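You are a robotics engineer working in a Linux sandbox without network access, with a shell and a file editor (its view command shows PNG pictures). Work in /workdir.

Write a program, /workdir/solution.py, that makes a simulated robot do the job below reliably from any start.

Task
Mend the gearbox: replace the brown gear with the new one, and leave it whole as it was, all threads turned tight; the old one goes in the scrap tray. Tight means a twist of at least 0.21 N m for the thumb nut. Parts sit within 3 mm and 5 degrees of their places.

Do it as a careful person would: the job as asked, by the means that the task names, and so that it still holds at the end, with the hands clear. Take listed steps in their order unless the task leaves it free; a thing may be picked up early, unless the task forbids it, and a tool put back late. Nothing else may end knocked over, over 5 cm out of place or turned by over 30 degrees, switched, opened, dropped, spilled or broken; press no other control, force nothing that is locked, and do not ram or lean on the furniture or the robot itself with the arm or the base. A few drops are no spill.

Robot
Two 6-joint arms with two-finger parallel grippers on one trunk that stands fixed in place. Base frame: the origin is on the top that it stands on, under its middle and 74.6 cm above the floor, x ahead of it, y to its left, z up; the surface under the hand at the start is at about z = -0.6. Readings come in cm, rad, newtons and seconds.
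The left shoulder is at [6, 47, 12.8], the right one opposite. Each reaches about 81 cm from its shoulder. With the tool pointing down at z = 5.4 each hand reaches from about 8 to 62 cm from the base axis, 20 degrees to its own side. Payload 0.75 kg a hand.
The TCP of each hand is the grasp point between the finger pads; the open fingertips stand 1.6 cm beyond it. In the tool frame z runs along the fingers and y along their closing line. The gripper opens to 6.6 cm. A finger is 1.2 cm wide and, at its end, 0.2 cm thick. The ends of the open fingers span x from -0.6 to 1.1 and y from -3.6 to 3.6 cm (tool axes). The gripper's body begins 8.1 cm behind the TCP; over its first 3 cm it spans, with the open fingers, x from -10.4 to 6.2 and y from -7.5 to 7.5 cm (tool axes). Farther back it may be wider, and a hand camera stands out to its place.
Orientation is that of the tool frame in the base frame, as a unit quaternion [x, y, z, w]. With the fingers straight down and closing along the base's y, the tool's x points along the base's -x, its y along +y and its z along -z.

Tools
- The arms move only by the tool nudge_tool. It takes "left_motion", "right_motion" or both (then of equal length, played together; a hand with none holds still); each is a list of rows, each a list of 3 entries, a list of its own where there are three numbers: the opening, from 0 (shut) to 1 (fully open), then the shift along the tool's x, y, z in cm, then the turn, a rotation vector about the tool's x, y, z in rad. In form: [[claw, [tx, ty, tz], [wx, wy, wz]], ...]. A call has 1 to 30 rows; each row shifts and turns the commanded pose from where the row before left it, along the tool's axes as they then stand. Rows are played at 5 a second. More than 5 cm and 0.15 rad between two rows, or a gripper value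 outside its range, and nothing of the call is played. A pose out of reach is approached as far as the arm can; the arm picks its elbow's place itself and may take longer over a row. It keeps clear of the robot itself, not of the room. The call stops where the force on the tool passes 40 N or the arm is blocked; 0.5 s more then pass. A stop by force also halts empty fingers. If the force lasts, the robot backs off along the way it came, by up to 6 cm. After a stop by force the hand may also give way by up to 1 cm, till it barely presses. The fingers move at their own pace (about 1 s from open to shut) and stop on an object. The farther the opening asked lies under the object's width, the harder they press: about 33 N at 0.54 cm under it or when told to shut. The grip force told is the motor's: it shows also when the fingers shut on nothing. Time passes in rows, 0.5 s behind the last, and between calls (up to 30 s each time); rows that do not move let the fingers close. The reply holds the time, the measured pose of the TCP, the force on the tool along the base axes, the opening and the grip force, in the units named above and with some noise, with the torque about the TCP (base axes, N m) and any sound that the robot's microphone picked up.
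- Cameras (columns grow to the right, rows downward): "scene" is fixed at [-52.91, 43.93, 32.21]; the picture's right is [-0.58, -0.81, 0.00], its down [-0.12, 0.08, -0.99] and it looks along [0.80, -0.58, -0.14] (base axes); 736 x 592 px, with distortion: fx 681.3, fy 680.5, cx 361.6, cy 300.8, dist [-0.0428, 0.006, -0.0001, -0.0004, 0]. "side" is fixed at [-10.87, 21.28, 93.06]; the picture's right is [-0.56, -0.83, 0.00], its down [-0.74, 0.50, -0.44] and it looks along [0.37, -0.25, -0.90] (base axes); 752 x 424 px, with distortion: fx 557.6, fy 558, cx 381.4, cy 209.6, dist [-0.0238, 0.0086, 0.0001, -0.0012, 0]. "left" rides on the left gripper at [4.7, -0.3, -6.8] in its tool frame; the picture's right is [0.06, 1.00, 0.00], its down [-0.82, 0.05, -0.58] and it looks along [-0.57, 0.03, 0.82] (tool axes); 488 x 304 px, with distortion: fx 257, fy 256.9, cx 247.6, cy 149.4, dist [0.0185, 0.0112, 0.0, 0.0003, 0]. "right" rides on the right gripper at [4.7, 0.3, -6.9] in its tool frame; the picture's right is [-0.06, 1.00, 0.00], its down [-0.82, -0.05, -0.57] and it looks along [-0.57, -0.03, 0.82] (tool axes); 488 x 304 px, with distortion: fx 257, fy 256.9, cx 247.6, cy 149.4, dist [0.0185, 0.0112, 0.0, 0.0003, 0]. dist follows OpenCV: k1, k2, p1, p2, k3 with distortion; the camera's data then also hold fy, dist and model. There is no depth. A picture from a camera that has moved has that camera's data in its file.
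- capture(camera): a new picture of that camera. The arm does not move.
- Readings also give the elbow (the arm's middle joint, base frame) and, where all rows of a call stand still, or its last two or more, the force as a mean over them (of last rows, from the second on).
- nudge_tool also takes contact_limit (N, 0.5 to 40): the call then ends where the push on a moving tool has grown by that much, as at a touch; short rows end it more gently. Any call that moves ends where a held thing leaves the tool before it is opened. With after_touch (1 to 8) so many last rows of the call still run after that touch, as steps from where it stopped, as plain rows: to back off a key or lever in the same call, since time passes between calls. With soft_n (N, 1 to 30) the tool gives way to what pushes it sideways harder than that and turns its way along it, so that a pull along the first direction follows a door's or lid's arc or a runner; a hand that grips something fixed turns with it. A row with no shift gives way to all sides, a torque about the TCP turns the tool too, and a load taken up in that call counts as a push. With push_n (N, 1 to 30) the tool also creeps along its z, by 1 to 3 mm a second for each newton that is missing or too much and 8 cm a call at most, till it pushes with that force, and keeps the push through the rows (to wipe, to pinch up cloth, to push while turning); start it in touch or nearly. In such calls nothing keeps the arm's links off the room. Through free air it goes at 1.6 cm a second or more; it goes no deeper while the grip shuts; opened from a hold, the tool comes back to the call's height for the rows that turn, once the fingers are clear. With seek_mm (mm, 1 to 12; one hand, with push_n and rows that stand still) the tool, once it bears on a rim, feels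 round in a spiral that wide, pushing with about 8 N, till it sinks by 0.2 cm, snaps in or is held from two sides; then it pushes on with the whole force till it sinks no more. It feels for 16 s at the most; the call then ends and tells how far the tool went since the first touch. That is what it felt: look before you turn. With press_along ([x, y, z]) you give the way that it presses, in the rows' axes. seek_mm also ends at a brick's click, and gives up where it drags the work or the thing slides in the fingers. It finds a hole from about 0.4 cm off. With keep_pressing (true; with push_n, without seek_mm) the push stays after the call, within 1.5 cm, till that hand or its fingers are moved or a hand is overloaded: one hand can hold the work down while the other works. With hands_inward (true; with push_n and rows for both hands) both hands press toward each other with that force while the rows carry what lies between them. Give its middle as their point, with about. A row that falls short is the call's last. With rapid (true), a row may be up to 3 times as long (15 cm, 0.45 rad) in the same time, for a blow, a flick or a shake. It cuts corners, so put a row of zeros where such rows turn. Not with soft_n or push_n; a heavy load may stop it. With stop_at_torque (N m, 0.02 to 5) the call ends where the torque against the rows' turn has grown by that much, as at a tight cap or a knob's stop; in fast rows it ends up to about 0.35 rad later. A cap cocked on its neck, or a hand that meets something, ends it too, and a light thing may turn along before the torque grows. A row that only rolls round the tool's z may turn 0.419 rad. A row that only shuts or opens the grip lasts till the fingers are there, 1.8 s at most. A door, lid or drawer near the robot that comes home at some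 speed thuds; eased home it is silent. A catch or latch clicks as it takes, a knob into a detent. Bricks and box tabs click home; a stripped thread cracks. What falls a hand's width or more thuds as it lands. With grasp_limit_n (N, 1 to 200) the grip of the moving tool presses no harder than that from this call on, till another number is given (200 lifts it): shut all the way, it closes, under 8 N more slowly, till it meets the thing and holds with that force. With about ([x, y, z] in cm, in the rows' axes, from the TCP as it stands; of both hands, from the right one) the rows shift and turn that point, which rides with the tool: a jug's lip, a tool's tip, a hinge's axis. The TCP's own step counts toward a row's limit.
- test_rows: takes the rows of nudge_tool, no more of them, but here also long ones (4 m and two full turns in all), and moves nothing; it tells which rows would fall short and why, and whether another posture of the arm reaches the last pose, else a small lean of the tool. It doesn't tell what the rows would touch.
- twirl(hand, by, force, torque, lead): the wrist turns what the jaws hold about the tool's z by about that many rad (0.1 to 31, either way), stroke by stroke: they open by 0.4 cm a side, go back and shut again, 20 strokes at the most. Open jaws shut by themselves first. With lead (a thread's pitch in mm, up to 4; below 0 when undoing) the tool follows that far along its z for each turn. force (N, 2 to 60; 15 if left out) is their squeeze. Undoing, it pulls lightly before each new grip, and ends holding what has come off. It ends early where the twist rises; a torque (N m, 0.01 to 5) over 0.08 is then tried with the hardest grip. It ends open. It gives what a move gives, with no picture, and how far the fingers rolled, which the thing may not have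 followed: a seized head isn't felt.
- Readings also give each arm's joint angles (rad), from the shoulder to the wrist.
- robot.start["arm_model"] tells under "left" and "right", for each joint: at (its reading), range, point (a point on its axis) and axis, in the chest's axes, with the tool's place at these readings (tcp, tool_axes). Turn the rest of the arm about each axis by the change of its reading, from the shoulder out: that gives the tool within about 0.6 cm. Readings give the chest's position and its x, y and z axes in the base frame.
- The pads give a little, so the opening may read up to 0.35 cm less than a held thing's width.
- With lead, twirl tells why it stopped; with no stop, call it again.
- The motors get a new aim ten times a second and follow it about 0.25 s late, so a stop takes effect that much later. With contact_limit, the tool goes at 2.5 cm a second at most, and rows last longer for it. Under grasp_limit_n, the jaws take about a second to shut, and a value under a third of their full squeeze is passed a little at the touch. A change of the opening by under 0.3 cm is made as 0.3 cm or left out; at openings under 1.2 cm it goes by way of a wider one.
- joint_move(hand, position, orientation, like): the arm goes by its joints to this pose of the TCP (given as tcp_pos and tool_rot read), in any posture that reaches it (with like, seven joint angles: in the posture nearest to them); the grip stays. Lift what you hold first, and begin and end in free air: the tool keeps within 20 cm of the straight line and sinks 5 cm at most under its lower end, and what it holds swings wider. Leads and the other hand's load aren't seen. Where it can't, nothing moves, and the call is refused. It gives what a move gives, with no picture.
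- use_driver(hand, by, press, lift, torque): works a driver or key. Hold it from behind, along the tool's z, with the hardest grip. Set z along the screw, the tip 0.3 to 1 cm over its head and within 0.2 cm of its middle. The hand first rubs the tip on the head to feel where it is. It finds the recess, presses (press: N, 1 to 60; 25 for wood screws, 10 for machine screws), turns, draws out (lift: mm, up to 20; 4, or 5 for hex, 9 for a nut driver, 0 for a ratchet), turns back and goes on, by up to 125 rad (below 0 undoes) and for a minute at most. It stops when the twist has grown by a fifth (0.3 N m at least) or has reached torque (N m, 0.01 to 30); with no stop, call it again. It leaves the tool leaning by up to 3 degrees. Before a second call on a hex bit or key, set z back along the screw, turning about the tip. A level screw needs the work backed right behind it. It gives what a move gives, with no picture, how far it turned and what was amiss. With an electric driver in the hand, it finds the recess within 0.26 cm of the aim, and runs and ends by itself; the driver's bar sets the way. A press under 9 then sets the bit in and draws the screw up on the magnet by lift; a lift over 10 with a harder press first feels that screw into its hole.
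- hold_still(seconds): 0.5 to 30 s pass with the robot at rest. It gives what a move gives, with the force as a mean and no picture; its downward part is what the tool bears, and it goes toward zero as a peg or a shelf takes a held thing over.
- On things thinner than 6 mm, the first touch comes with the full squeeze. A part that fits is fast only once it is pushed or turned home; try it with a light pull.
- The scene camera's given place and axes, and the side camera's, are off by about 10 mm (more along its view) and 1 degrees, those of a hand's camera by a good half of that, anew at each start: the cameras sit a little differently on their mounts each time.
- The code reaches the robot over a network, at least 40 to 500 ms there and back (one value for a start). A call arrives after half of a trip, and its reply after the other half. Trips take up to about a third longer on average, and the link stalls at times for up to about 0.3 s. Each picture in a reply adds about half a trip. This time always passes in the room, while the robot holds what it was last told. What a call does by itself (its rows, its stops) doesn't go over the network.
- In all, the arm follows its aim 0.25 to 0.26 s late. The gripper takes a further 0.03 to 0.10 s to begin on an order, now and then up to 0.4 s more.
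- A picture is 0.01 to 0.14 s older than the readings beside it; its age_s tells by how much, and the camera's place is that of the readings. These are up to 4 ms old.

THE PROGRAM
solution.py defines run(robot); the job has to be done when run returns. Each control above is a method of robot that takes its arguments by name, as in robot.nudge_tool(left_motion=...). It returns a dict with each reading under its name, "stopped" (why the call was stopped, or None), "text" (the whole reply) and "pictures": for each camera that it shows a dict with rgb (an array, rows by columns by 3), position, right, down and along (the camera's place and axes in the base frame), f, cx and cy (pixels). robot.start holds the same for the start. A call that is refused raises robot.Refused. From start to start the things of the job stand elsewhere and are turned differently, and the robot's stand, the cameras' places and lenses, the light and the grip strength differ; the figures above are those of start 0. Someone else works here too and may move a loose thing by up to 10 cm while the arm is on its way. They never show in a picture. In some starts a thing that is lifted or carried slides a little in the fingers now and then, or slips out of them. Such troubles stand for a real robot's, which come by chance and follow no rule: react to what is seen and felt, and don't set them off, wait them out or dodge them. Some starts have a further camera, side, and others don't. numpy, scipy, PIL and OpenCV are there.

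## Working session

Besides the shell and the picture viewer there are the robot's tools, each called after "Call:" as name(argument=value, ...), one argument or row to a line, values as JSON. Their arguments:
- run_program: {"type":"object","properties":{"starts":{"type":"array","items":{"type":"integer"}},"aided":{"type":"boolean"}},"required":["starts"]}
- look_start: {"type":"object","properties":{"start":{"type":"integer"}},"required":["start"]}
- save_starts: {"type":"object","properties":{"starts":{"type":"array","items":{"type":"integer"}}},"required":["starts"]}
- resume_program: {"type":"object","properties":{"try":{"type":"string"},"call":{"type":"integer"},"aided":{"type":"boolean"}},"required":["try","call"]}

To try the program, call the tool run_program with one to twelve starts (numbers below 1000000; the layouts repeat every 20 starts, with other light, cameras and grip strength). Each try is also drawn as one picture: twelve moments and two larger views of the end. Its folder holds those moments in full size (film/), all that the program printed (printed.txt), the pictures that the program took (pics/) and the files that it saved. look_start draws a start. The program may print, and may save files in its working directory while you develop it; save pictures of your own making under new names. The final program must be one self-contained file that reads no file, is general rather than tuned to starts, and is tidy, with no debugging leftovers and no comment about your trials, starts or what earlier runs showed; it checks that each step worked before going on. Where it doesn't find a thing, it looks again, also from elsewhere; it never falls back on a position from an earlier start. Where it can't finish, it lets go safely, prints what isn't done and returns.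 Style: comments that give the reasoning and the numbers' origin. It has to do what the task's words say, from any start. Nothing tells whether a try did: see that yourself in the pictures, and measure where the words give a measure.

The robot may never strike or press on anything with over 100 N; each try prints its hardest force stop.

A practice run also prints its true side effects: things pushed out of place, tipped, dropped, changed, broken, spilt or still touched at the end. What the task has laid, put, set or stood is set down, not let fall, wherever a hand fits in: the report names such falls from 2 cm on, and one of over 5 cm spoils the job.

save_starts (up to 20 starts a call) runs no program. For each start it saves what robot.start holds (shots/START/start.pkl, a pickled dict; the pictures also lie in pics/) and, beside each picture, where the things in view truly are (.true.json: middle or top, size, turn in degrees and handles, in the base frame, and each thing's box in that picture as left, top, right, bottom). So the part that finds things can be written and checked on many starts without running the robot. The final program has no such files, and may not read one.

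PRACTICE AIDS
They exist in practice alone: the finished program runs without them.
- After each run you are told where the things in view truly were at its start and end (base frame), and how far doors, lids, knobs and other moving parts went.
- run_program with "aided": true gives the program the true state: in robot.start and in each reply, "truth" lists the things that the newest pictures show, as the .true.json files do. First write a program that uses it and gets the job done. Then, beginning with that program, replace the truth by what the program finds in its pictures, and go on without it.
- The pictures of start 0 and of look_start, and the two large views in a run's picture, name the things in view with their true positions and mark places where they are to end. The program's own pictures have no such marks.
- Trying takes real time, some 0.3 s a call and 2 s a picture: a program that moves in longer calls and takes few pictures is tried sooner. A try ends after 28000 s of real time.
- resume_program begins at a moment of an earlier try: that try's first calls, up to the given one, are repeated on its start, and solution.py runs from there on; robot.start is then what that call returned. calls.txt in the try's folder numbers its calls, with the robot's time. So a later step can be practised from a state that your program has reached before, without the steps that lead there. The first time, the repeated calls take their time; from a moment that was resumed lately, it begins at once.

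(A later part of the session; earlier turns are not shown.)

```bash
cd /workdir; cat dev/src/10_math.py dev/src/20_shape.py dev/src/25_parts.py dev/src/30_view.py
```

```text
import copy

import cv2
import numpy as np
from scipy import ndimage
from scipy.spatial.transform import Rotation

# ----------------------------------------------------------------------------
# Poses are 4 x 4 matrices. Lengths are in cm, angles in rad.
# ----------------------------------------------------------------------------

DEG = np.pi / 180
DOWN = np.diag([-1.0, 1.0, -1.0, 1.0])  # fingers down, closing along y
inv = np.linalg.inv
norm = np.linalg.norm


def pose(position=(0, 0, 0), turn=(0, 0, 0)):
    """A pose from a position and a rotation vector."""
    result = np.eye(4)
    result[:3, :3] = cv2.Rodrigues(np.array(turn, float))[0]
    result[:3, 3] = position
    return result


def upright(x=0.0, y=0.0, z=0.0, yaw=0.0):
    return pose((x, y, z), (0, 0, yaw))


def turn_of(frame):
    return Rotation.from_matrix(frame[:3, :3]).as_rotvec()


def yaw_of(frame):
    """Heading, read off the y axis so that it also serves a downward tool."""
    return np.arctan2(-frame[0, 1], frame[1, 1])


def tilt_of(frame):
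    return np.arccos(np.clip(frame[2, 2], -1, 1))


def gap(goal, now):
    """The shift and the turn, along the outer axes, from one pose to another."""
    return np.r_[goal[:3, 3] - now[:3, 3], turn_of(goal[:3, :3] @ now[:3, :3].T)]


def nudged(frame, step):
    """The reverse of gap."""
    result = pose(turn=step[3:]) @ frame
    result[:3, 3] = frame[:3, 3] + step[:3]
    return result


def raised(frame, by):
    return upright(z=by) @ frame


def carry(frame, points):
    return np.asarray(points, float) @ frame[:3, :3].T + frame[:3, 3]


def wrap(angle, period=2 * np.pi):
    return (angle + period / 2) % period - period / 2


def unit(vectors):
    return vectors / np.maximum(norm(vectors, axis=-1, keepdims=True), 1e-9)


def levelled(frame):
    return upright(*frame[:3, 3], yaw_of(frame))


def lattice(*axes):
    """All combinations of the given coordinates, one point to a row."""
    return np.stack(np.meshgrid(*axes, indexing="ij"), -1).reshape(-1, len(axes))
# ----------------------------------------------------------------------------
# Shapes: unions of convex solids, whose outlines are matched to the pictures.
# ----------------------------------------------------------------------------

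TABLE, BLUE, RED, YELLOW, BROWN, WHITE, STEEL, BLACK, HOLE, FINGER, UNSURE = range(11)

# Typical RGB of each material in a hand camera, with the table's grey as 1.
COLOURS = np.array([
    (1.0, 1.0, 1.0), (0.42, 0.75, 1.02), (1.65, 0.45, 0.43), (1.55, 1.35, 0.3),
    (0.95, 0.62, 0.33), (1.8, 1.8, 1.7), (1.6, 1.6, 1.6), (0.42, 0.42, 0.42),
    (0.15, 0.15, 0.15), (0.3, 0.3, 0.3), (1.0, 1.0, 1.0)])


def lathe(material, profile, x=0.0, y=0.0, sides=24):
    """A round solid from its (radius, height) profile, bottom first."""
    angles = np.arange(sides) * 2 * np.pi / sides
    return material, np.array([
        np.c_[x + r * np.cos(angles), y + r * np.sin(angles), np.full(sides, z)]
        for r, z in profile])


def rod(material, radius, low, high, x=0.0, y=0.0, sides=16):
    return lathe(material, [(radius, low), (radius, high)], x, y, sides)


def prism(material, corners, low, high):
    return material, np.array([np.c_[corners, np.full(len(corners), z)] for z in (low, high)])


def block(material, half_x, half_y, low, high, x=0.0, y=0.0, bevel=0.0):
    """A box; a bevel stands in for its rounded top and bottom edges."""
    signs = np.array([(1, 1), (-1, 1), (-1, -1), (1, -1)])
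    levels = [(0, low), (0, high)]
    if bevel:
        levels = [(bevel, low), (0, low + bevel), (0, high - bevel), (bevel, high)]
    return material, np.array([
        np.c_[signs * (half_x - inset, half_y - inset) + (x, y), np.full(4, z)]
        for inset, z in levels])


def hole(radius, height, x=0.0):
    """A bore's mouth, as a dark film on the face."""
    return rod(HOLE, radius, height - 0.004, height + 0.004, x)


class Shape:
    """Convex solids, each given as a material and a stack of vertex rings."""

    def __init__(self, solids):
        vertices, planes, edges, self.first_face = [], [], [], []
        for number, (_, rings) in enumerate(solids):
            levels, sides = rings.shape[:2]
            v0, f0 = len(vertices), len(planes)
            self.first_face.append(f0)
            vertices.extend(rings.reshape(-1, 3))
            middle = rings.mean((0, 1))
            faces = [rings[0], rings[-1]]
            for level in range(levels):
                for side in range(sides):
                    after, before = (side + 1) % sides, (side - 1) % sides
                    here, wall = v0 + level * sides, f0 + 2 + level * sides
                    below = wall - sides + side if level else f0
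                    above = wall + side if level < levels - 1 else f0 + 1
                    edges.append((here + side, here + after, below, above, number))
                    if level < levels - 1:
                        faces.append(np.r_[rings[level, [side, after]],
                                           rings[level + 1, [after, side]]])
                        edges.append((here + side, here + sides + side, wall + before, above, number))
            for face in faces:
                centre = face.mean(0)
                normal = unit(np.cross(face - centre, np.roll(face, -1, 0) - centre).sum(0))
                normal *= np.sign(normal @ (centre - middle))
                planes.append(np.r_[normal, normal @ centre])
        self.vertices, self.planes, self.edges = map(np.array, (vertices, planes, edges))
        self.materials = np.array([material for material, _ in solids])
        self.middles = np.array([rings.mean((0, 1)) for _, rings in solids])
        self.low, self.high = self.vertices.min(0), self.vertices.max(0)

    def outline(self, eye):
        """The edges between a face turned to the eye and one turned away."""
        front = self.planes[:, :3] @ eye > self.planes[:, 3]
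        return self.edges[front[self.edges[:, 2]] != front[self.edges[:, 3]]]

    def cast(self, eye, rays):
        """For each ray the depth of its first hit (inf for none) and the solid hit."""
        depth, solid = np.full(len(rays), np.inf), np.zeros(len(rays), int)
        with np.errstate(divide="ignore", invalid="ignore"):
            a, b = (self.low - eye) / rays, (self.high - eye) / rays
            near = np.minimum(a, b).max(1) < np.maximum(a, b).min(1)
            if near.any():
                slope = (self.planes[:, :3] @ rays[near].T).astype(np.float32)
                reach = (self.planes[:, 3] - self.planes[:, :3] @ eye).astype(np.float32)[:, None] / slope
                enter = np.maximum.reduceat(np.where(slope < 0, reach, -np.inf), self.first_face)
                leave = np.minimum.reduceat(np.where(slope >= 0, reach, np.inf), self.first_face)
                enter[(enter > leave) | (leave < 0)] = np.inf
                depth[near], solid[near] = enter.min(0), enter.argmin(0)
        return depth, solid

    def distance(self, points):
        """How far outside the points lie, at least."""
        rough = np.maximum(self.low - points, points - self.high).max(1)
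        if rough.min() > 5:
            return rough
        outside = self.planes[:, :3] @ points.T - self.planes[:, 3:]
        return np.maximum.reduceat(outside, self.first_face).min(0)
# ----------------------------------------------------------------------------
# The parts, as measured in close pictures. The work frame is the gearbox's:
# on the table under the bar's middle, x from the wheel's end to the other.
# A part's own frame is in the middle of its foot.
# ----------------------------------------------------------------------------

STUD_X, PINION_X, GEAR_X, LARGE_X = 10.8, -5.5, -1.45, 4.6
GEAR_Z, BAR_Z, NUT_Z, WHEEL_Z = 1.4, 3.95, 4.95, 5.2  # the seats
PIN_TOP, STUD_TOP, SQUARE_TOP = 4.7, 5.95, 6.7
PINION_TEETH, GEAR_TEETH, LARGE_TEETH = 12, 20, 28
NUT_REST = 5.7  # where a loose nut lies on its stud's chamfer
PITCH = 0.125  # of the studs' M8 thread
TRAY_FLOOR = 0.4


def gear_solids(material, teeth, hub=1.1, phase=0.0):
    radius = teeth * 0.25 / 2  # module 2.5 mm
    tooth = [(radius - 0.35, -0.25, 0), (radius + 0.218, -0.073, 0),
             (radius + 0.218, 0.073, 0), (radius - 0.35, 0.25, 0)]
    return [rod(material, radius - 0.285, 0, 1.2, sides=teeth), rod(material, hub, 1, 2.4, sides=24)] + [
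        prism(material, carry(upright(yaw=2 * np.pi * (k + phase) / teeth), tooth)[:, :2], 0, 1.2)
        for k in range(teeth)]


def finger(side, mask=False):
    """A finger in the tool's frame when shut; as a mask, with all that it may hide."""
    def solid(spare, *sections):  # each: x from, x to, y from, y to, z
        return UNSURE if mask else FINGER, np.array([
            [(x, side * y, z + spare) for x, y in (
                (back - spare, inner - spare), (front + spare, inner - spare),
                (front + spare, outer + spare), (back - spare, outer + spare))]
            for back, front, inner, outer, z in sections])

    wedge = (-0.123, 0.86, -0.01, 0.144, 1.465), (-2.539, 2.236, 0.633, 2.849, -5)
    shoulder = solid(0.1, (-1.7, 1.8, 0.7, 2.0, -3.2), (-2.5, 3.2, 0.8, 3.0, -5.4))[1]
    return Shape([solid(0.1 * mask, *wedge), (UNSURE, shoulder)])


def hand_points(opening):
    """Balls (x, y, z, radius) round a hand's corners, in the tool's frame."""
    half = opening / 2
    right = [(x, half + y, z, radius) for xs, ys, z, radius in (
        ((-0.15, 0.9), (0.1,), 1.45, 0.1), ((-0.7, 1.2), (0.1, 0.75), 0, 0.2),
        ((-1.5, 1.6), (0.3, 1.6), -2, 0.3), ((-2.7, 2.8), (0.6, 2.9), -5, 0.5)) for x in xs for y in ys]
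    right += [(x, y, z, 0.8) for xs, ys, zs in (
        ((-2.6, 2.6), (1.5, 4.5, 7.5), (-8.1, -11)),  # the rail
        ((3.5, 6.2), (1.2,), (-6.5, -9)),  # the camera
        ((-7, -10.4), (2.2,), (-10, -14)),  # the bracket opposite
        ((-3, 3), (3,), (-20,))) for x in xs for y in ys for z in zs]  # the wrist
    return np.r_[right, np.multiply(right, (1, -1, 1, 1))]


FINGERS = [finger(-1), finger(1)]
FINGER_MASKS = [finger(-1, True), finger(1, True)]
TIP = 1.5  # from the TCP to the fingertips
PAD = 0.33  # the middle of the fingertips along the tool's x

# In the base frame: the leaning mast, as wide as the controller keeps clear of it,
# and the arms' feet.
STAND = Shape(
    [rod(UNSURE, 5.2, -1, 5.5), (UNSURE, rod(UNSURE, 4.7, 0, 45)[1] + [[(0, 0, 0)], [(-15, 0, 0)]])]
    + [block(UNSURE, 16.5, 10.7, -1, 2.0, 1, y) for y in (-47, 47)]
    + [block(UNSURE, 14.0, 7.0, 0, 16.0, -1, y) for y in (-47, 47)])
# From the middle of its lower edge; it leans back by 27 degrees, taken as 22 here.
LEAFLET = Shape([(UNSURE, np.array([block(UNSURE, 23, 10.0, 0, 0, y=9.5)[1][0],
                                    block(UNSURE, 23, 2.5, 27, 27, y=13)[1][0]]))])
PLATE = Shape(
    [block(BLUE, 12.98, 4.79, 0, 1.0, bevel=0.1), block(BLUE, 15.18, 1.17, 0, 0.35)]
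    + [rod(UNSURE, 0.6, 0.3, 0.65, x) for x in (-14.1, 14.1)]
    + [rod(UNSURE, 0.87, 1, BAR_Z, x) for x in (-STUD_X, STUD_X)]
    + [lathe(STEEL, [(0.4, BAR_Z), (0.4, STUD_TOP - 0.13), (0.3, STUD_TOP)], x) for x in (-STUD_X, STUD_X)]
    + [rod(UNSURE, 0.4, 1, PIN_TOP, x) for x in (GEAR_X, LARGE_X)]
    + [rod(UNSURE, 0.7, 1, GEAR_Z, GEAR_X)])
BAR = Shape([block(STEEL, 12.2, 1.295, 0, 1.0, bevel=0.04), hole(0.76, 1.0, PINION_X)]
            + [hole(0.464, 1.0, x) for x in (-STUD_X, GEAR_X, LARGE_X, STUD_X)])
NUT = Shape([rod(BLACK, 1.495, 0.47, 1.7, sides=12), rod(BLACK, 0.9, 0, 0.6), hole(0.42, 1.7)])
WHEEL = Shape([lathe(RED, [(2.34, 1.645), (2.595, 1.9), (2.595, 2.5), (2.34, 2.757)], sides=40),
               block(RED, 1.25, 1.25, 0, 2.0),
               lathe(BLACK, [(0.695, 2.7), (0.695, 5.0), (0.495, 5.21)], 1.7)])
OLD_GEAR = Shape(gear_solids(BROWN, GEAR_TEETH) + [hole(0.44, 2.4)])
NEW_GEAR = Shape(gear_solids(YELLOW, GEAR_TEETH) + [hole(0.44, 2.4)])
LARGE_GEAR = Shape(gear_solids(WHITE, LARGE_TEETH, phase=0.5))
PINION = Shape(gear_solids(YELLOW, PINION_TEETH, 1.0, 0.5) + [rod(UNSURE, 0.72, 2.4, SQUARE_TOP - GEAR_Z)])
TRAY = Shape([block(UNSURE, 6.5, 0.15, 0, 2.5, y=y) for y in (-4.85, 4.85)]
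             + [block(UNSURE, 0.15, 5.0, 0, 2.5, x=x) for x in (-6.35, 6.35)]
             + [block(TABLE, 6.4, 4.9, 0, TRAY_FLOOR)])


class Part:
    """A thing and where it is believed to be: in the work frame, or in a hand."""

    def __init__(self, name, shape, period, seat=None, entry=0.0, grip_height=0.0, grip_width=0.0):
        self.name, self.shape = name, shape
        self.period = period  # the turn after which it looks the same
        self.seat = seat  # its pose in the whole gearbox
        self.entry = entry  # the height of the top of what it is put over
        self.grip_height, self.grip_width = grip_height, grip_width  # for the fingertips
        self.local, self.holder = seat, None

    @property
    def place(self):
        return self.holder.tool @ self.local if self.holder else self.local

    @place.setter
    def place(self, frame):
        self.local = inv(self.holder.tool) @ frame if self.holder else frame

    def pass_to(self, holder):
        frame = self.place
        if self.holder:
            self.holder.load = None
        if holder:
            holder.load = self
        self.holder = holder
        self.place = frame

    def near_seat(self, height):
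        """Whether it is on its pin, less than this far above its seat."""
        shift = self.place[:3, 3] - self.seat[:3, 3]
        return norm(shift[:2]) < 0.4 and -0.4 < shift[2] < height
# ----------------------------------------------------------------------------
# Pictures
# ----------------------------------------------------------------------------

def features(rgb):
    """Log brightness and two hue axes: shadows change only the first."""
    red, green, blue = np.moveaxis(rgb, -1, 0)
    total = red + green + blue + 0.25  # the offset calms the grain of dark pixels
    return np.stack([0.3 * np.log(total), 1.5 * (red - blue) / total,
                     (2 * green - red - blue) / total], -1)


LOOKS = features(COLOURS)


class View:
    """One picture and its camera."""

    def __init__(self, picture):
        self.rgb = np.asarray(picture["rgb"], np.float32)
        self.size = np.array(self.rgb.shape[1::-1])
        self.focal = np.array([picture["f"], picture.get("fy", picture["f"])])
        self.centre = np.array([picture["cx"], picture["cy"]])
        self.lens = np.array(picture.get("dist", np.zeros(5)), float)
        axes = np.array([picture["right"], picture["down"], picture["along"]]).T
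        self.camera = pose(picture["position"], turn_of(axes))
        self.features = None

    def balance(self, bodies, grey):
        """Scale the colours so that the table is (1, 1, 1); grey serves if too little of it shows."""
        pixels = lattice(np.arange(0, self.size[0], 8), np.arange(0, self.size[1], 8))
        colours = self.rgb[pixels[:, 1], pixels[:, 0]]
        light = colours.mean(1)
        keep = ((self.cast(bodies, pixels)[0] < 0) & (np.ptp(colours, axis=1) < 0.35 * light)
                & (norm(self.on_level(pixels, 0) - self.camera[:3, 3], axis=1) < self.camera[2, 3] + 12))
        if keep.sum() > 40:
            # The darkest pixels are shade, and the lighter ones may be the leaflet.
            low, high = np.percentile(light[keep], (25, 60))
            grey = np.maximum(np.median(colours[keep & (light >= low) & (light <= high)], 0), 10)
        self.show(self.rgb / grey)
        return grey

    def show(self, rgb):
        self.rgb = rgb.astype(np.float32)
        self.features = features(cv2.GaussianBlur(self.rgb, (0, 0), 0.7))

    def mask(self, material):
        """The pixels of a material's hue; red, brown and yellow lie 28 degrees apart."""
        hue, typical = self.features[..., 1:], LOOKS[material, 1:]
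        if material == BLACK:
            return (self.features[..., 0] < 0.3 * np.log(2.0)) & (norm(hue, axis=2) < 0.12)
        share = hue @ typical / (typical @ typical)
        spread = (30 if material == BLUE else 14) * DEG
        return (share > 0.45) & (unit(hue) @ unit(typical) > np.cos(spread))

    def project(self, points):
        """Pixels of points that are given in the camera's frame."""
        flat = np.clip(points[..., :2] / np.maximum(points[..., 2:], 0.2), -2.5, 2.5)
        x, y = flat[..., :1], flat[..., 1:]
        k1, k2, p1, p2, k3 = self.lens
        r2 = x * x + y * y
        flat = flat * (1 + r2 * (k1 + r2 * (k2 + r2 * k3)) + 2 * p1 * y + 2 * p2 * x) + r2 * (p2, p1)
        return flat * self.focal + self.centre

    def pixels_of(self, points):
        return self.project(carry(inv(self.camera), points))

    def rays(self, pixels):
        """Rays in the camera's frame, of depth 1."""
        matrix = np.diag([*self.focal, 1.0])
        matrix[:2, 2] = self.centre
        flat = cv2.undistortPoints(np.array(pixels, float).reshape(-1, 1, 2), matrix, self.lens)
        return np.c_[flat[:, 0], np.ones(len(flat))]

    def on_level(self, pixels, height):
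        """Where the pixels' rays meet a level plane (far off if they do not)."""
        rays = self.rays(pixels) @ self.camera[:3, :3].T
        reach = (height - self.camera[2, 3]) / np.minimum(rays[:, 2:], -1e-3)
        return self.camera[:3, 3] + rays * reach

    def inside(self, pixels, margin=2):
        return ((pixels > margin) & (pixels < self.size - 1 - margin)).all(-1)

    @staticmethod
    def sample(image, pixels):
        return cv2.remap(image, pixels.astype(np.float32), None, cv2.INTER_LINEAR,
                         borderMode=cv2.BORDER_REPLICATE)

    def cast(self, bodies, pixels):
        """Body number (-1: none), solid, material and depth seen at each pixel.

        A body is a shape with its pose in the camera's frame.
        """
        count = len(pixels)
        body, solid = np.full(count, -1), np.zeros(count, int)
        material, depth = np.full(count, TABLE), np.full(count, np.inf)
        rays = self.rays(pixels) if count else np.zeros((0, 3))
        for number, (shape, place) in enumerate(bodies):
            reach, hit = shape.cast(inv(place)[:3, 3], rays @ place[:3, :3])
            nearer = reach < depth
            body[nearer], solid[nearer], depth[nearer] = number, hit[nearer], reach[nearer]
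            material[nearer] = shape.materials[hit[nearer]]
        return body, solid, material, depth

    def covered(self, bodies):
        """A mask of the pixels on or right beside the bodies."""
        pixels = lattice(np.arange(1, self.size[1], 3), np.arange(1, self.size[0], 3))[:, ::-1]
        mask = (self.cast(bodies, pixels)[0] >= 0).reshape(-1, (self.size[0] + 1) // 3)
        return cv2.resize(ndimage.binary_dilation(mask, iterations=2).astype(np.float32), self.size.tolist())


class Outline:
    """Points on the visible outline of some bodies, and the edges found near them."""

    def __init__(self, view, bodies, chosen, reach):
        """Search reach pixels to either side of the chosen bodies' outlines."""
        spacing = 3.0 if reach < 6 else 5.0
        pieces = [self.trace(view, number, *bodies[number], spacing) for number in chosen]
        body, solid, points, pixels, normals, depth, where = map(np.concatenate, zip(*pieces))
        within = view.cast(bodies, pixels - 0.6 * normals)
        keep = (within[0] == body) & ((within[1] == solid) | (abs(within[3] - depth) < 0.1))
        body, points, pixels, normals, depth, where, inner = (
            values[keep] for values in (body, points, pixels, normals, depth, where, within[2]))
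        # An edge counts where two unlike materials meet, each wider than the blur.
        deeper = view.cast(bodies, pixels - 2.2 * normals)[2]
        _, _, outer, behind = view.cast(bodies, pixels + 0.6 * normals)
        farther = view.cast(bodies, pixels + 2.2 * normals)[2]
        contrast = LOOKS[inner] - LOOKS[outer]
        keep = ((deeper == inner) & (farther == outer) & (behind > depth - 0.3)
                & (inner != UNSURE) & (outer != UNSURE) & (norm(contrast, axis=1) > 0.12))
        self.body, self.points, self.pixels, self.normals, self.where, self.inner, self.outer = (
            values[keep] for values in (body, points, pixels, normals, where, inner, outer))
        self.offsets, self.weights = np.zeros(0), np.zeros(0)
        if keep.any():
            self.search(view, contrast[keep], reach)
        self.found = self.pixels + self.normals * self.offsets[:, None]

    @staticmethod
    def trace(view, number, shape, place, spacing):
        edges = shape.outline(inv(place)[:3, 3])
        ends = view.project(carry(place, shape.vertices))[edges[:, :2]]
        lengths = np.minimum(norm(ends[:, 1] - ends[:, 0], axis=1), 900) + 1e-9
        total = np.cumsum(lengths)
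        marks = np.arange(spacing / 2, total[-1] if len(total) else 0, spacing)
        index = np.searchsorted(total, marks)
        share = 1 - (total[index] - marks) / lengths[index]
        edges = edges[index]
        first, second = shape.vertices[edges[:, 0]], shape.vertices[edges[:, 1]]
        points = first + share[:, None] * (second - first)
        seen = carry(place, points)
        pixels = view.project(seen)
        along = unit(view.project(carry(place, points + 0.01 * unit(second - first))) - pixels)
        normals = along[:, ::-1] * (1, -1)
        inward = view.project(carry(place, points + 0.01 * (shape.middles[edges[:, 4]] - points))) - pixels
        normals *= -np.sign((normals * inward).sum(1))[:, None]
        keep = view.inside(pixels, 4) & (seen[:, 2] > 1)
        return [values[keep] for values in (
            np.full(len(points), number), edges[:, 4], points, pixels, normals, seen[:, 2],
            np.c_[edges[:, :2], share])]

    def search(self, view, contrast, reach):
        step = 0.5 if reach < 10 else 1.0
        offsets = np.arange(-reach - 2, reach + 2 + step / 2, step)
        lines = self.pixels[:, None] + offsets[:, None] * self.normals[:, None]
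        # Where the hue differs, trust it rather than the shading.
        coloured = norm(contrast[:, 1:], axis=1) > 0.2
        aim = contrast * np.where(coloured[:, None], (0.3, 1, 1), 1)
        profile = (view.sample(view.features, lines) * aim[:, None]).sum(2)
        profile /= (aim * contrast).sum(1)[:, None]
        blur = max(0.7, reach / 10)
        fall = -ndimage.gaussian_filter1d(profile, blur / step, order=1, mode="nearest") / step
        fall *= 2.5 * np.hypot(blur, 1.2)  # now about 1 at an edge of the expected contrast
        peaks = (fall >= np.roll(fall, 1, 1)) & (fall > np.roll(fall, -1, 1)) & (abs(offsets) <= reach)
        merit = np.where(peaks, np.minimum(fall, 0.9), 0) * np.exp(-0.7 * (offsets / reach) ** 2)
        best = merit.argmax(1)
        rows = np.arange(len(best))
        self.offsets = offsets[best]
        self.weights = np.clip((fall[rows, best] - 0.2) / 0.3, 0, 1) * peaks[rows, best]
        # Ratios shift a blurred edge to its darker side; the plain colours do not.
        near = np.arange(-2.5, 2.6, 0.5)
        for _ in range(2):
            lines = self.pixels[:, None] + (self.offsets[:, None] + near)[..., None] * self.normals[:, None]
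            colours = view.sample(view.rgb, lines)
            change = colours[:, :2].mean(1) - colours[:, -2:].mean(1)
            change -= 0.7 * coloured[:, None] * change.mean(1, keepdims=True)
            slope = np.maximum(-np.diff((colours * change[:, None]).sum(2)), 0) ** 2 + 1e-12
            self.offsets = self.offsets + slope @ (near[:-1] + 0.25) / slope.sum(1)

    def misfit(self, view, places):
        """Each point's distance from its edge in pixels, and how that changes.

        The change is per shift and per turn of the point about the camera,
        along the camera's axes.
        """
        places = np.asarray(places)[self.body]
        seen = np.einsum("nij,nj->ni", places[:, :3, :3], self.points) + places[:, :3, 3]
        error = ((self.found - view.project(seen)) * self.normals).sum(1)
        across = self.normals * view.focal / seen[:, 2:]
        pull = np.c_[across, -(across * seen[:, :2]).sum(1) / seen[:, 2]]
        return error, np.c_[pull, np.cross(seen, pull)]
```

```bash
cd /workdir; cat dev/src/40_arm.py dev/src/55_find.py 
```

```text
# ----------------------------------------------------------------------------
# The arms
# ----------------------------------------------------------------------------

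class Trouble(Exception):
    """A step did not work."""


class Chain:
    """An arm's kinematics, from robot.start["arm_model"]."""

    JOINTS = [0, 1, 3, 4, 5, 6]  # the third reading is a dummy

    def __init__(self, start, side):
        model = start["arm_model"][side]
        chest = pose(start["chest position"], turn_of(np.array(start["chest axes"]).T))
        self.zero = np.array(model["at"])[self.JOINTS]
        self.limits = np.array(model["range"])[self.JOINTS]
        self.points = carry(chest, model["point"])[self.JOINTS]
        self.axes = unit(np.array(model["axis"])[self.JOINTS]) @ chest[:3, :3].T
        self.home = chest @ pose(model["tcp"], turn_of(np.array(model["tool_axes"]).T))

    def forward(self, joints):
        """The tool's pose and its Jacobian."""
        link, axes, points = np.eye(4), [], []
        for axis, point, angle in zip(self.axes, self.points, joints - self.zero):
            axes.append(link[:3, :3] @ axis)
            points.append(carry(link, point))
            hinge = pose(turn=axis * angle)
            hinge[:3, 3] = point - hinge[:3, :3] @ point
            link = link @ hinge
        tool = link @ self.home
        return tool, np.c_[np.cross(axes, tool[:3, 3] - points), axes].T

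    def inverse(self, goal, joints):
        for _ in range(15):
            tool, jacobian = self.forward(joints)
            step = np.linalg.lstsq(jacobian, gap(goal, tool), rcond=1e-5)[0]
            joints = joints + step * min(1, 0.4 / (abs(step).max() + 1e-12))
            if abs(step).max() < 1e-5:
                break
        return joints


class Arm:
    """One arm, commanded by where its fingers truly are in the work frame."""

    STRETCHED = 0.62  # the controller does not straighten the elbow much further
    OPEN = 6.6

    def __init__(self, cell, side, first_state):
        self.cell, self.side = cell, side
        self.outward = 1 if side == "left" else -1
        self.chain = Chain(cell.robot.start, side)
        # This arm's share of the cell's error state.
        bounds = first_state + np.array([0, 6, 8, 11, 17, 23])
        self.offsets, self.sag, self.foot, self.mount, self.play = map(slice, bounds, bounds[1:])
        # The fingertips are off by millimetres though the wrist is off by degrees,
        # so the errors of the first three joints must mostly make up for the wrist's.
        levers = self.chain.forward(self.chain.zero)[1][:3]
        self.coupling = np.eye(6)
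        self.coupling[:3, 3:] = -0.8 * np.linalg.solve(levers[:, :3], levers[:, 3:])
        self.mounts = []  # the camera's given pose on the tool, once per picture
        self.lag = np.zeros(6)  # commanded less measured joint angles
        self.opening = self.OPEN
        self.load = None  # the part in the fingers
        self.grey = 100.0  # the table's colour in the last picture
        self.read(cell.robot.start)
        self.played_at = self.joints

    def read(self, reply):
        side = self.side
        self.reading = pose(reply[side + "_tcp_pos"], Rotation.from_quat(reply[side + "_tool_rot"]).as_rotvec())
        # The pose is told more finely than the joint angles are.
        self.joints = self.chain.inverse(self.reading, np.array(reply[side + "_joint angles"])[Chain.JOINTS])
        self.width, self.squeeze = reply[side + "_grip_width"], reply[side + "_grasp_force"]
        self.force, self.torque = np.array(reply[side + "_wrist_force"]), np.array(reply[side + "_torque"])

    def bend(self, joints, state):
        """True less measured joint angles: zero errors, and sag that grows with the lever."""
        levers = self.chain.forward(joints)[1][2, 1:3] / 40
        return self.coupling @ state[self.offsets] + np.r_[0, state[self.sag] * levers, 0, 0, 0]

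    def true_tool(self, joints, state):
        tool = self.chain.forward(joints + self.bend(joints, state))[0]
        return nudged(inv(upright(*state[:4])) @ pose(state[self.foot]) @ tool, state[self.play])

    def true_mount(self, state):
        given = np.median(self.mounts, 0)
        return pose(given[:3], given[3:]) @ pose(state[self.mount][:3], state[self.mount][3:])

    @property
    def tool(self):
        return self.true_tool(self.joints, self.cell.state)

    @property
    def slack(self):
        """How far each joint trails its command through friction.

        Measured by reversing the joints in small steps; the shoulder's grows with its load.
        """
        lever = abs(self.chain.forward(self.joints)[1][2, 1])
        return np.array([5.0, 0.25 * lever, 6.5, 2.0, 0.0, 4.0]) * 1e-3

    def joints_for(self, goal, near):
        state = self.cell.state
        goal = pose(-state[self.foot]) @ self.cell.work @ nudged(goal, -state[self.play])
        joints = self.chain.inverse(goal, near)
        return joints - self.bend(joints, state)

    def posture(self, goal):
        """The joint angles, elbow up, that reach a pose with some room left; else None."""
        outer = self.cell.work @ goal
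        first, last = self.chain.axes[[0, 5], 2]  # up or down, in the model's own posture
        bearing = [np.arctan2(*(frame[:2, 3] - self.chain.points[0, :2])[::-1]) for frame in (self.chain.home, outer)]
        swing = wrap(bearing[1] - bearing[0])
        roll = yaw_of(outer) - yaw_of(self.chain.home) - swing
        seed = np.array([self.chain.zero[0] + swing / first, 0.2, 1.6, 0, 1.35, self.chain.zero[5] + roll / last])
        joints = self.joints_for(goal, seed)
        joints[5] = wrap(joints[5])
        room = np.minimum(joints - self.chain.limits[:, 0], self.chain.limits[:, 1] - joints).min()
        missed = abs(gap(goal, self.true_tool(joints, self.cell.state))).max()
        return joints if room > 0.08 and joints[2] > self.STRETCHED and missed < 0.02 else None

    def play_rows(self, commands, rest=1, **options):
        """Send commanded joint angles as rows; gives why it stopped, if it did."""
        before = self.chain.forward(self.joints + self.lag)[0]
        rows = []
        for joints in list(commands) + [commands[-1]] * rest:
            after = self.chain.forward(joints)[0]
            step = inv(before) @ after
            rows.append([float(np.clip(self.opening / self.OPEN, 0, 1)),
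                         step[:3, 3].round(4).tolist(), turn_of(step).round(5).tolist()])
            before = after
        for first in range(0, len(rows), 30):
            stopped = self.cell.call("nudge_tool", **{self.side + "_motion": rows[first:first + 30]}, **options)["stopped"]
            self.lag = np.zeros(6) if stopped else commands[min(first + 29, len(commands) - 1)] - self.joints
            if self.load and self.width < self.load.grip_width - 0.7:
                lost = self.load
                lost.pass_to(None)
                raise Trouble("the %s slipped out of the fingers" % lost.name)
            if stopped and not {"stop_at_torque", "seek_mm"} & set(options):
                raise Trouble("the %s arm stopped: %s" % (self.side, stopped))
            if stopped:
                return stopped
        return None

    def move(self, goals, pace=3.0, turn=0.115, free=True, rest=1, **options):
        """Go along straight lines through the goals, pace cm and turn rad a row at most.

        Each joint's command leads by its slack in the way that it moves. In free
        air no joint can trail by more, which keeps the reckoned lag honest.
        """
        corners = [self.tool] + list(np.reshape(goals, (-1, 4, 4)))
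        steps = [gap(b, a) for a, b in zip(corners, corners[1:])]
        costs = np.array([max(norm(s[:3]) / pace, norm(s[3:]) / turn, 1e-6) for s in steps])
        total = np.cumsum(costs)
        speeds = np.ones(int(np.ceil(total[-1])))
        if len(speeds) > 1:
            speeds = np.r_[0.5, speeds[1:], 0.55, 0.2]  # ease in and out
        began = joints = self.joints
        lag, slack, commands = self.lag, self.slack, []
        for mark in np.cumsum(speeds) / speeds.sum() * total[-1]:
            leg = min(np.searchsorted(total, mark), len(steps) - 1)
            share = 1 - (total[leg] - mark) / costs[leg]
            target = self.joints_for(nudged(corners[leg], steps[leg] * share), joints)
            change = target - joints
            lag = lag + np.clip(abs(change) / 1e-3, 0, 1) ** 2 * (np.sign(change) * slack - lag)
            lag, joints = np.clip(lag, -slack, slack), target
            commands.append(joints + lag)
        if abs(self.lag).max() > 0.03:
            commands.insert(0, self.joints)  # first let go of a push
        _before = self.joints, self.lag  #DBG
        stopped = self.play_rows(commands, rest, **options)
        dbg_joints(self, _before, commands, free and not stopped)  #DBG
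        if free and not stopped:
            dragged = (self.joints - began) * np.sign(lag) > 0.05
            self.lag = np.where(dragged, np.sign(lag) * self.slack, np.clip(self.lag, -self.slack, self.slack))
        return stopped

    def settle(self, goal, within=0.07, height=0.2, tries=6):
        """Creep up to a pose in free air; gives whether it got there.

        The wrist joints stick and then jump, so small shifts are left to the others.
        """
        for attempt in range(tries + 1):
            error = gap(goal, self.tool)
            square = norm(error[3:]) < 0.9 * DEG
            done = square and norm(error[:2]) < within and abs(error[2]) < height
            if done or attempt == tries:
                dbg("settle", attempt, error[:3], error[3:] / DEG)  #DBG
                return done
            if not square or norm(error[:3]) > 0.8:
                self.move(goal, pace=1.0)
                continue
            change = np.linalg.solve(self.chain.forward(self.joints)[1][:3, :3],
                                     self.cell.work[:3, :3] @ error[:3])
            lag = self.lag.copy()
            worth = abs(change) > np.minimum((0.0007, 0.001, 0.0015), 0.99 * abs(change).max())
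            lag[:3] = np.where(worth, change + np.sign(change) * self.slack[:3], lag[:3])
            _before = self.joints, self.lag  #DBG
            self.play_rows([self.joints + lag])
            dbg_joints(self, _before, [_before[0] + lag], True)  #DBG
            self.lag = np.clip(self.lag, -self.slack, self.slack)

    def seek(self, force=4, width=6):
        """Press truly downward and spiral, up to width mm out, till the load drops in."""
        self.move(self.tool)
        now, lower = (self.chain.forward(self.joints_for(raised(self.tool, by), self.joints))[0] for by in (0, -1))
        way = unit((inv(now) @ lower)[:3, 3]).tolist()
        self.play_rows([self.joints + self.lag], 2, push_n=force, seek_mm=width, press_along=way)
        self.lag = np.zeros(6)

    def grip(self, opening, **options):
        self.opening = opening
        self.play_rows([self.joints + self.lag], **options)
# ----------------------------------------------------------------------------
# Finding things whose place is not known
# ----------------------------------------------------------------------------

def blobs(view, mask, height, least, most):
    """The middles of the mask's patches of so many square cm, largest first."""
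    mask = cv2.morphologyEx(mask.astype(np.uint8), cv2.MORPH_OPEN, np.ones((3, 3), np.uint8))
    found = []
    for contour in cv2.findContours(mask, cv2.RETR_EXTERNAL, cv2.CHAIN_APPROX_SIMPLE)[0]:
        outline = view.on_level(cv2.convexHull(contour)[:, 0], height)[:, :2].astype(np.float32)
        area = cv2.contourArea(outline)
        if least < area < most:
            found.append((area, cv2.minEnclosingCircle(outline)[0]))
    return sorted(found, reverse=True)


def spot_gearbox(view):
    """A score and a rough pose: a red wheel with a blue plate under it."""
    on_plate = lattice(np.arange(-12, 12.1), (-4.2, -3.4, 3.4, 4.2), (1.0,))
    beside = np.r_[lattice(np.arange(-12, 12.1), (-6.5, 6.5), (1.0,)),
                   lattice((-15, 15), np.arange(-4, 4.1), (1.0,))]
    points, signs = np.r_[on_plate, beside], np.r_[np.ones(len(on_plate)), -np.ones(len(beside))]
    blue, best = view.mask(BLUE).astype(np.float32), (0, np.eye(4))
    for _, middle in blobs(view, view.mask(RED), WHEEL_Z + 2.4, 6, 45)[:4]:
        frames = [upright(*(middle + shift), 0, yaw) @ upright(-PINION_X)
                  for shift in lattice((-1, 0, 1), (-1, 0, 1)) for yaw in np.arange(0, 360, 4) * DEG]
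        pixels = view.pixels_of([carry(frame, points) for frame in frames])
        scores = (view.sample(blue, pixels) * view.inside(pixels)) @ signs
        if scores.max() > best[0]:
            best = (scores.max(), frames[scores.argmax()])
    return best


class Mosaic:
    """Pictures laid on one level plane, without what is known to stand in them."""

    STEP = 0.2

    def __init__(self, cell, views, middle, radius, height, without=()):
        marks = np.arange(-radius, radius + 0.01, self.STEP)
        self.points = (lattice(marks, marks, (height,)) + (*middle, 0)).reshape(len(marks), -1, 3)
        self.seen, self.light, self.edges = np.zeros((3, len(marks), len(marks)), np.float32)
        for view in views:
            taken = view.covered(cell.bodies(view, without=without)[0])
            seen = carry(inv(view.camera), self.points)
            pixels = view.project(seen)
            # Near and steep views are the sharper and the better placed.
            weight = np.minimum(1, (30 / norm(seen, axis=2)) ** 3) * view.inside(pixels, 4) * (seen[..., 2] > 1)
            weight = (weight * (view.sample(taken, pixels) < 0.1)).astype(np.float32)
            light = view.sample(view.features[..., 0] - np.float32(LOOKS[TABLE, 0]), pixels) / 0.3
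            along_x, along_y = np.gradient(cv2.GaussianBlur(light, (0, 0), 0.6))
            slope = along_x + 1j * along_y
            # Squared, a slope keeps its direction but not its sign; a step of 4 % counts half.
            self.edges = self.edges + weight * slope ** 2 / (abs(slope) ** 2 + 0.04 ** 2)
            self.light += weight * np.clip(light, 0, 0.5)
            self.seen += weight
        self.edges, self.light = (values / (self.seen + 0.01) for values in (self.edges, self.light))
        self.seen = self.seen / (self.seen + 0.01)

    def best(self, yaws, values, strips, score):
        """The best score and pose of a pattern of strips (x, y, half length, half width).

        values(yaw) is the map to be averaged over each strip; score turns the means into one.
        """
        size, best = len(self.seen), (-1, None)
        for yaw in yaws:
            turn = cv2.getRotationMatrix2D(((size - 1) / 2,) * 2, -yaw / DEG, 1)
            turned = cv2.warpAffine(np.dstack([values(yaw), self.seen]).astype(np.float32), turn, (size, size))
            means = []
            for strip in strips:
                x, y, half_x, half_y = np.round(np.divide(strip, self.STEP)).astype(int)
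                sums = cv2.blur(turned, (2 * half_y + 1, 2 * half_x + 1), borderType=cv2.BORDER_CONSTANT)
                mean = sums[..., 0] / (0.85 * sums[..., 1] + 0.15)
                means.append(cv2.warpAffine(mean, np.float32([(1, 0, -y), (0, 1, -x)]), (size, size)))
            scores = score(*means)
            if scores.max() > best[0]:
                spot = (np.array(np.unravel_index(scores.argmax(), scores.shape)) - (size - 1) / 2) * self.STEP
                best = (scores.max(), upright(*self.points.mean((0, 1))[:2], 0, yaw) @ upright(*spot))
        return best

    def rectangle(self, half_x, half_y):
        """An outline, be it lighter or darker than the table: steel shows either way."""
        def score(front, back, left, right):
            return (np.maximum([front, back, -left, -right], 0) + 0.1).prod(0) ** 0.25 - 0.1

        strips = [(sign * half_x, 0, 0.2, 0.85 * half_y) for sign in (1, -1)]
        strips += [(0, sign * half_y, 0.85 * half_x, 0.2) for sign in (1, -1)]
        return self.best(np.arange(0, 180, 2.5) * DEG, lambda yaw: (self.edges * np.exp(-2j * yaw)).real, strips, score)

    def white_edge(self, facing):
        """The leaflet's lower edge: 42 cm of paper with the darker table before it."""
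        strips = [(0, 1.2, 21, 1.0), (0, -1.2, 21, 1.0), (0, 5, 21, 3.0)]
        return self.best(facing + np.arange(-60, 61, 3) * DEG, lambda yaw: self.light, strips,
                         lambda foot, before, face: np.minimum(foot, face + 0.1) - before)
```

```bash
cd /workdir; cat dev/src/60_moves.py; cat dev/m6.py; cat dev/off.py
```

```text
# ----------------------------------------------------------------------------
# Getting about and looking around
# ----------------------------------------------------------------------------

class Scout(Cell):
    """Moves the hands through free air, and finds the things of the job."""

    HIGH = 31.0  # of a TCP whose fingers pass over everything, the 27 cm leaflet too

    def __init__(self, robot):
        super().__init__(robot)
        self.away = set()  # the arms that wait at their own side

    def room(self, arm, tool, opening, without=()):
        """The clearance of each corner of a hand and of what it carries."""
        balls = hand_points(opening)
        if arm.load:
            low, high = arm.load.shape.low, arm.load.shape.high
            under = lattice(np.linspace(low[0], high[0], int(high[0]) * 2 + 1), (low[1], 0, high[1]), (0,))
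            balls = np.r_[balls, np.c_[carry(arm.load.local, under), np.zeros(len(under))]]
        points = carry(tool, balls[:, :3])
        return np.minimum(self.clearance(points, without), points[:, 2] + 0.3) - balls[:, 3]

    def route(self, arm, goal):
        """The lowest way to a pose that keeps 1.5 cm clear, or as much as its ends do.

        It runs straight in the joint angles, so it stays within reach and the wrist
        turns the way that its limits allow.
        """
        now, opening = arm.tool, max(arm.width, arm.opening)
        needed = min(1.5, *(self.room(arm, end, opening).min() - 0.2 for end in (now, goal)))
        for detour in (False, True):
            for height in (0, 6, 8, 10, 12, 14, 17, 21, 26, self.HIGH):
                corners = [raised(end, max(0, height - end[2, 3])) for end in (now, goal)] + [goal]
                if detour:
                    corners.insert(1, inv(self.work) @ upright(19, 20 * arm.outward, max(height, 10)) @ DOWN)
                postures = [arm.posture(corner) for corner in corners]
                if postures[-1] is None:
                    raise Trouble("the %s arm does not reach there" % arm.side)
                postures = [arm.joints] + [joints for joints in postures if joints is not None]
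                way = [arm.true_tool(joints, self.state) for a, b in zip(postures, postures[1:])
                       for joints in np.linspace(a, b, int(abs((b - a) * (35, 35, 25, 10, 10, 9)).max()) + 2)[1:]]
                if all(self.room(arm, tool, opening).min() > needed for tool in way):
                    return way
        raise Trouble("there is no free way for the %s arm" % arm.side)

    def go(self, arm, goal):
        """Only one arm is over the work at a time."""
        for other in self.arms:
            if other is not arm:
                self.withdraw(other)
        self.away.discard(arm)
        arm.move(self.route(arm, goal), 2.0 if arm.load else 3.0, rest=2)

    def withdraw(self, arm):
        if arm not in self.away:
            arm.move(self.route(arm, inv(self.work) @ upright(21, 37 * arm.outward, self.HIGH) @ DOWN))
            self.away.add(arm)

    def go_to_see(self, arm, target, height, yaw):
        """Aim a hand's camera at a spot, from above it or else from nearer the arm's own side."""
        target = np.array([*target[:2], 1.0])
        homeward = unit(carry(inv(self.work), (20, 40 * arm.outward, 0)) - target)
        for turn, back in lattice((0, 0.6, -0.6, 1.5, -1.5), np.arange(0, 33, 4)):
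            position = target + back * homeward
            position[2] = height
            # 20 degrees off the tool's axis the view passes just beyond the fingertips.
            distance = norm(target - position)
            tool = upright(*position, yaw + turn) @ DOWN
            sight = unit(tool[:3, :3] @ (4.7 - (distance + 6.8) * np.tan(20 * DEG), 0, distance))
            lean = np.cross(sight, unit(target - position))
            tool = nudged(tool, np.r_[0, 0, 0, unit(lean) * np.arcsin(norm(lean))])
            if (sight @ unit(target - position) > 0.6 and arm.posture(tool) is not None
                    and self.room(arm, tool, arm.OPEN).min() > 2.5):
                self.go(arm, tool)
                return True
        return False

    def nearest_arm(self, place):
        return self.arms[0] if (self.work @ place)[1, 3] > 0 else self.arms[1]

    def overview(self, arm, spots=((20, 8), (32, 14), (30, 28), (10, 22))):
        """Pictures of an arm's half of the table, from above all that stands on it."""
        views = []
        for x, y in spots:
            for lean in (20, 10, 0, -10):  # the camera looks as steeply down as the wrist allows
                tool = inv(self.work) @ pose((x, y * arm.outward, self.HIGH), (0, lean * DEG, 0)) @ DOWN
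                if arm.posture(tool) is not None:
                    self.go(arm, tool)
                    views.append(self.look(arm) if self.parts else self.snap(arm))
                    break
        return views

    def learn_afresh(self, view, taught):
        """A filter step from a picture of the whole gearbox, however rough the state is."""
        self.fade_play(view.arm, view.joints)
        view.camera = self.camera_of(view, self.state)
        score, guess = (np.inf, np.eye(4)) if view.arm in taught else spot_gearbox(view)
        dbg("spot", view.n, score, show(guess))  #DBG
        if score > 30 and self.learn_arm(view, [self.wheel, self.bar, *self.nuts], [np.eye(4), guess]):
            taught.append(view.arm)

    def learn_mounts(self, views):
        """Begin the filter anew, from the cameras' seats."""
        self.doubt = self.FIRST_DOUBT.copy()
        for arm in self.arms:
            self.state[arm.mount] = 0
            if not self.learn_mount(arm, views):
                raise Trouble("the %s camera does not show its fingers" % arm.side)
        for view in views:
            view.camera = self.camera_of(view, self.state)

    def find_gearbox(self):
        views = []
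        for spots in (((20, 8), (32, 14), (30, 28), (10, 22)), ((12, 10), (27, 12), (20, 22))):
            for arm in self.arms:
                views += self.overview(arm, spots)
            self.learn_mounts(views)
            spotted = sorted(((*spot_gearbox(view), view) for view in views), key=lambda item: -item[0])
            score, guess, _ = spotted[0]
            if score > 30:
                self.state[:4] = *guess[:2, 3], -0.5, yaw_of(guess)
                self.parts = [self.plate, self.wheel, *self.nuts, self.bar, self.old, self.new,
                              self.pinion, self.large, self.tray, self.leaflet]
                return [view for _, _, view in spotted]
        raise Trouble("the gearbox is not in sight")

    def survey(self):
        """Find the gearbox, learn the arms' errors from it, then find the other things."""
        for arm in self.arms:  # back and up leads away from the leaflet's face
            arm.move([upright(21, y, self.HIGH) @ DOWN for y in (arm.reading[1, 3], 37 * arm.outward)])
            self.away.add(arm)
        wide, close, taught = self.find_gearbox(), [], []
        for view in wide:
            self.learn_afresh(view, taught)
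        self.find_leaflet(wide)
        # Views at unlike headings tell the wrist's errors from the camera's.
        for arm in self.arms[::-1]:
            end = np.sign(carry(inv(self.work), arm.chain.points[0])[0])
            for x, height, heading in ((2, 19, 0), (5, 15, -90), (5, 15, 60)):
                if self.go_to_see(arm, (x * end, 0), height, heading * arm.outward * DEG - self.state[3]):
                    close.append(self.snap(arm))
                    self.learn_afresh(close[-1], taught)
        # The first steps were linearised far from the truth, so weigh all pictures anew.
        views, taught = close + wide, []
        self.learn_mounts(views)
        for view in views:
            self.learn_afresh(view, taught)
        if min(taught.count(arm) for arm in self.arms) < 2:
            raise Trouble("the gearbox does not look as expected")
        for arm in self.arms:
            self.fade_play(arm, arm.joints)
        self.find_leaflet(views)
        dbg_survey(self, views)  #DBG
        for part in (self.new, self.tray):
            self.find(part, views)

    def find_leaflet(self, views):
        mosaic = Mosaic(self, views, (0, 0), 50, 0.3, [self.leaflet])
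        score, place = mosaic.white_edge(-np.pi / 2 - self.state[3])
        dbg("leaflet", score, show(place), true_leaflet())  #DBG
        self.leaflet.local = place if score > 0.1 else None

    def candidates(self, part, views, middle, radius):
        """Places within radius of the middle where the pictures may show a part, best first."""
        if part in (self.tray, self.bar):
            half_x, half_y, height = (6.35, 4.85, 2.4) if part is self.tray else part.shape.high
            score, place = Mosaic(self, views, middle, radius + half_x, height, [part]).rectangle(half_x, half_y)
            dbg("rectangle", part.name, score, show(place), true_of(part, place[:3, 3]))  #DBG
            return [place] if score > 0.3 else []
        # A part may lie on the gearbox or in the tray, but is none of the things of its own colour.
        colour, (reach, _, top) = part.shape.materials[0], part.shape.high
        under = [other for other in self.parts if other is part
                 or (colour not in other.shape.materials and other is not self.leaflet)]
        found = []
        for view in views:
            mask = view.mask(colour) & (view.covered(self.bodies(view, without=under)[0]) < 0.5)
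            found += [(abs(area / (3.5 * reach ** 2) - 1), *spot)
                      for area, spot in blobs(view, mask, 0.45 * top, reach ** 2, 7 * reach ** 2)]
        places = []
        for _, *spot in sorted(found):
            if norm(np.subtract(spot, middle)) < radius and all(norm(spot - place[:2, 3]) > 2 for place in places):
                places.append(upright(*spot))
        return places[:4]

    def confirm(self, part, middle):
        """Look closely at a spot from up to three sides; gives whether the part is near it."""
        views = []
        arm = self.nearest_arm(upright(*middle))
        for heading in (0, -80, 70):
            if not self.go_to_see(arm, middle, 17, heading * arm.outward * DEG - self.state[3]):
                continue
            views.append(self.look(arm))
            guesses = self.candidates(part, views if part is self.tray else views[-1:], middle, 14)
            if part is self.tray and guesses:
                part.local = guesses[0]
                return True
            if part is self.bar:
                guesses += [guess @ upright(yaw=np.pi) for guess in guesses]
            if part.local is not None and part is not self.tray:
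                guesses.append(part.place)
            if guesses and self.locate(views[-1], part, 0.6, 0.4, 0.03, part is not self.bar, guesses):
                return True
        return False

    def find(self, part, views=()):
        """Look for a loose thing where it was, in the given pictures, and then all over the table."""
        if part.local is not None and self.confirm(part, part.place[:2, 3]):
            return
        for again in (False, True):
            if again:
                views = [view for arm in self.arms for view in self.overview(arm)]
            if views and any(self.confirm(part, place[:2, 3]) for place in self.candidates(part, views, (0, 0), 45)):
                return
        raise Trouble("the %s is not in sight" % part.name)
from off import *
from off import _D
import off,time
for run,s in [(29,0),(29,1),(29,3),(29,4),(29,5),(29,6),(17,2)]:
    rb=open_run(run,s);c=Job(rb);L=[]
    off.dbg=lambda *a:L.append(a)
    c.find=lambda *a:None;c.go=lambda *a:(c.call('nudge_tool'),) and [c.call('nudge_tool') for _ in iter(lambda:rb.log[rb.n+1][0]=='nudge_tool',False)]
    t=time.time();c.survey()
    print(s,'%.0fs'%(time.time()-t),'work',show(c.work)[:4]-show(_D['G'])[:4],[a[2][5:] for a in L if a[0]=='learn' and a[1]==[0,1]],[a for a in L if a[0]=='SURPRISE'])
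    print('   ',' '.join(a[2][5:].replace(' share 0','')+'/%.2f'%norm(a[3]) for a in L[-30:] if a[0]=='learn' and a[1]!=[0,1]))
    for A in c.arms:
        x=c.state
        print('  ',A.side[0],'off',A.coupling@x[A.offsets]/DEG,'mount',x[A.mount][:3],x[A.mount][3:]/DEG)
"""offline replay helpers"""
import sys,os,glob,pickle
sys.path.insert(0,'/workdir/dev')
_src='\n\n'.join(open(f).read() for f in sorted(glob.glob('/workdir/dev/src/[0-9]*.py')))
exec(compile(_src,'src','exec'));exec(open('/workdir/dev/dbg.py').read())
from rec import load
VERBOSE=[False]
def dbg(*a):
    if VERBOSE[0]: print(*[round(float(x),3) if isinstance(x,(float,np.floating)) else x for x in a])
def dbg_view(v): v.n=_D["robot"].n
class Fake:
    Refused=KeyError
    def __init__(s,run,start):
        s.log=load(run,start);s.start=s.log[0][2];s.truth=s.start.get('truth')
        total=len(open(glob.glob(f'/workdir/runs/{run:03d}_start{start}/calls.txt')[0]).read().strip().splitlines())
        s.base=total-(len(s.log)-1);s.n=s.base
    def __getattr__(s,name):
        def call(**k):
            s.n+=1;n,_,r=s.log[s.n-s.base];assert n==name,(s.n,n,name)
            if r.get('truth'): s.truth=r['truth']
            return r
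        return call
def open_run(run,start):
    rb=Fake(run,start);d=f'/tmp/x_start{start}';os.makedirs(d,exist_ok=True);cwd=os.getcwd();os.chdir(d);dbg_start(rb);os.chdir(cwd);_D['robot']=rb;return rb
def view_at(c,arm,n,learn=True):
    rb=c.robot;k=n-1
    while rb.log[k-rb.base][0] in('capture','test_rows'): k-=1
    rb.n=k-1;c.call(rb.log[k-rb.base][0]);rb.n=n-1
    return c.look(arm) if learn else c.snap(arm)
def crop(v,centre,half,shapes,size=400):
    p=v.pixels_of([centre])[0];r=half*v.focal[0]/carry(inv(v.camera),centre)[2];s=size/2/r
    M=np.array([[s,0,size/2-s*p[0]],[0,s,size/2-s*p[1]]])
    im=cv2.warpAffine(np.clip(v.rgb*110,0,255).astype(np.uint8),M,(size,size),flags=cv2.INTER_CUBIC)
    for shape,place in shapes:
        px=Outline.trace(v,0,shape,inv(v.camera)@place,1.5)[3]
        for q in px@M[:,:2].T+M[:,2]: cv2.circle(im,tuple(np.round(q).astype(int)),1,(0,255,0),-1)
    return im
def tile(ims,cols,f='/workdir/v/s.png'):
    h=max(i.shape[0] for i in ims);w=max(i.shape[1] for i in ims);rows=-(-len(ims)//cols);o=np.zeros((rows*h,cols*w,3),np.uint8)
    for k,i in enumerate(ims): o[k//cols*h:k//cols*h+i.shape[0],k%cols*w:k%cols*w+i.shape[1]]=i
    cv2.imwrite(f,o[...,::-1])
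```

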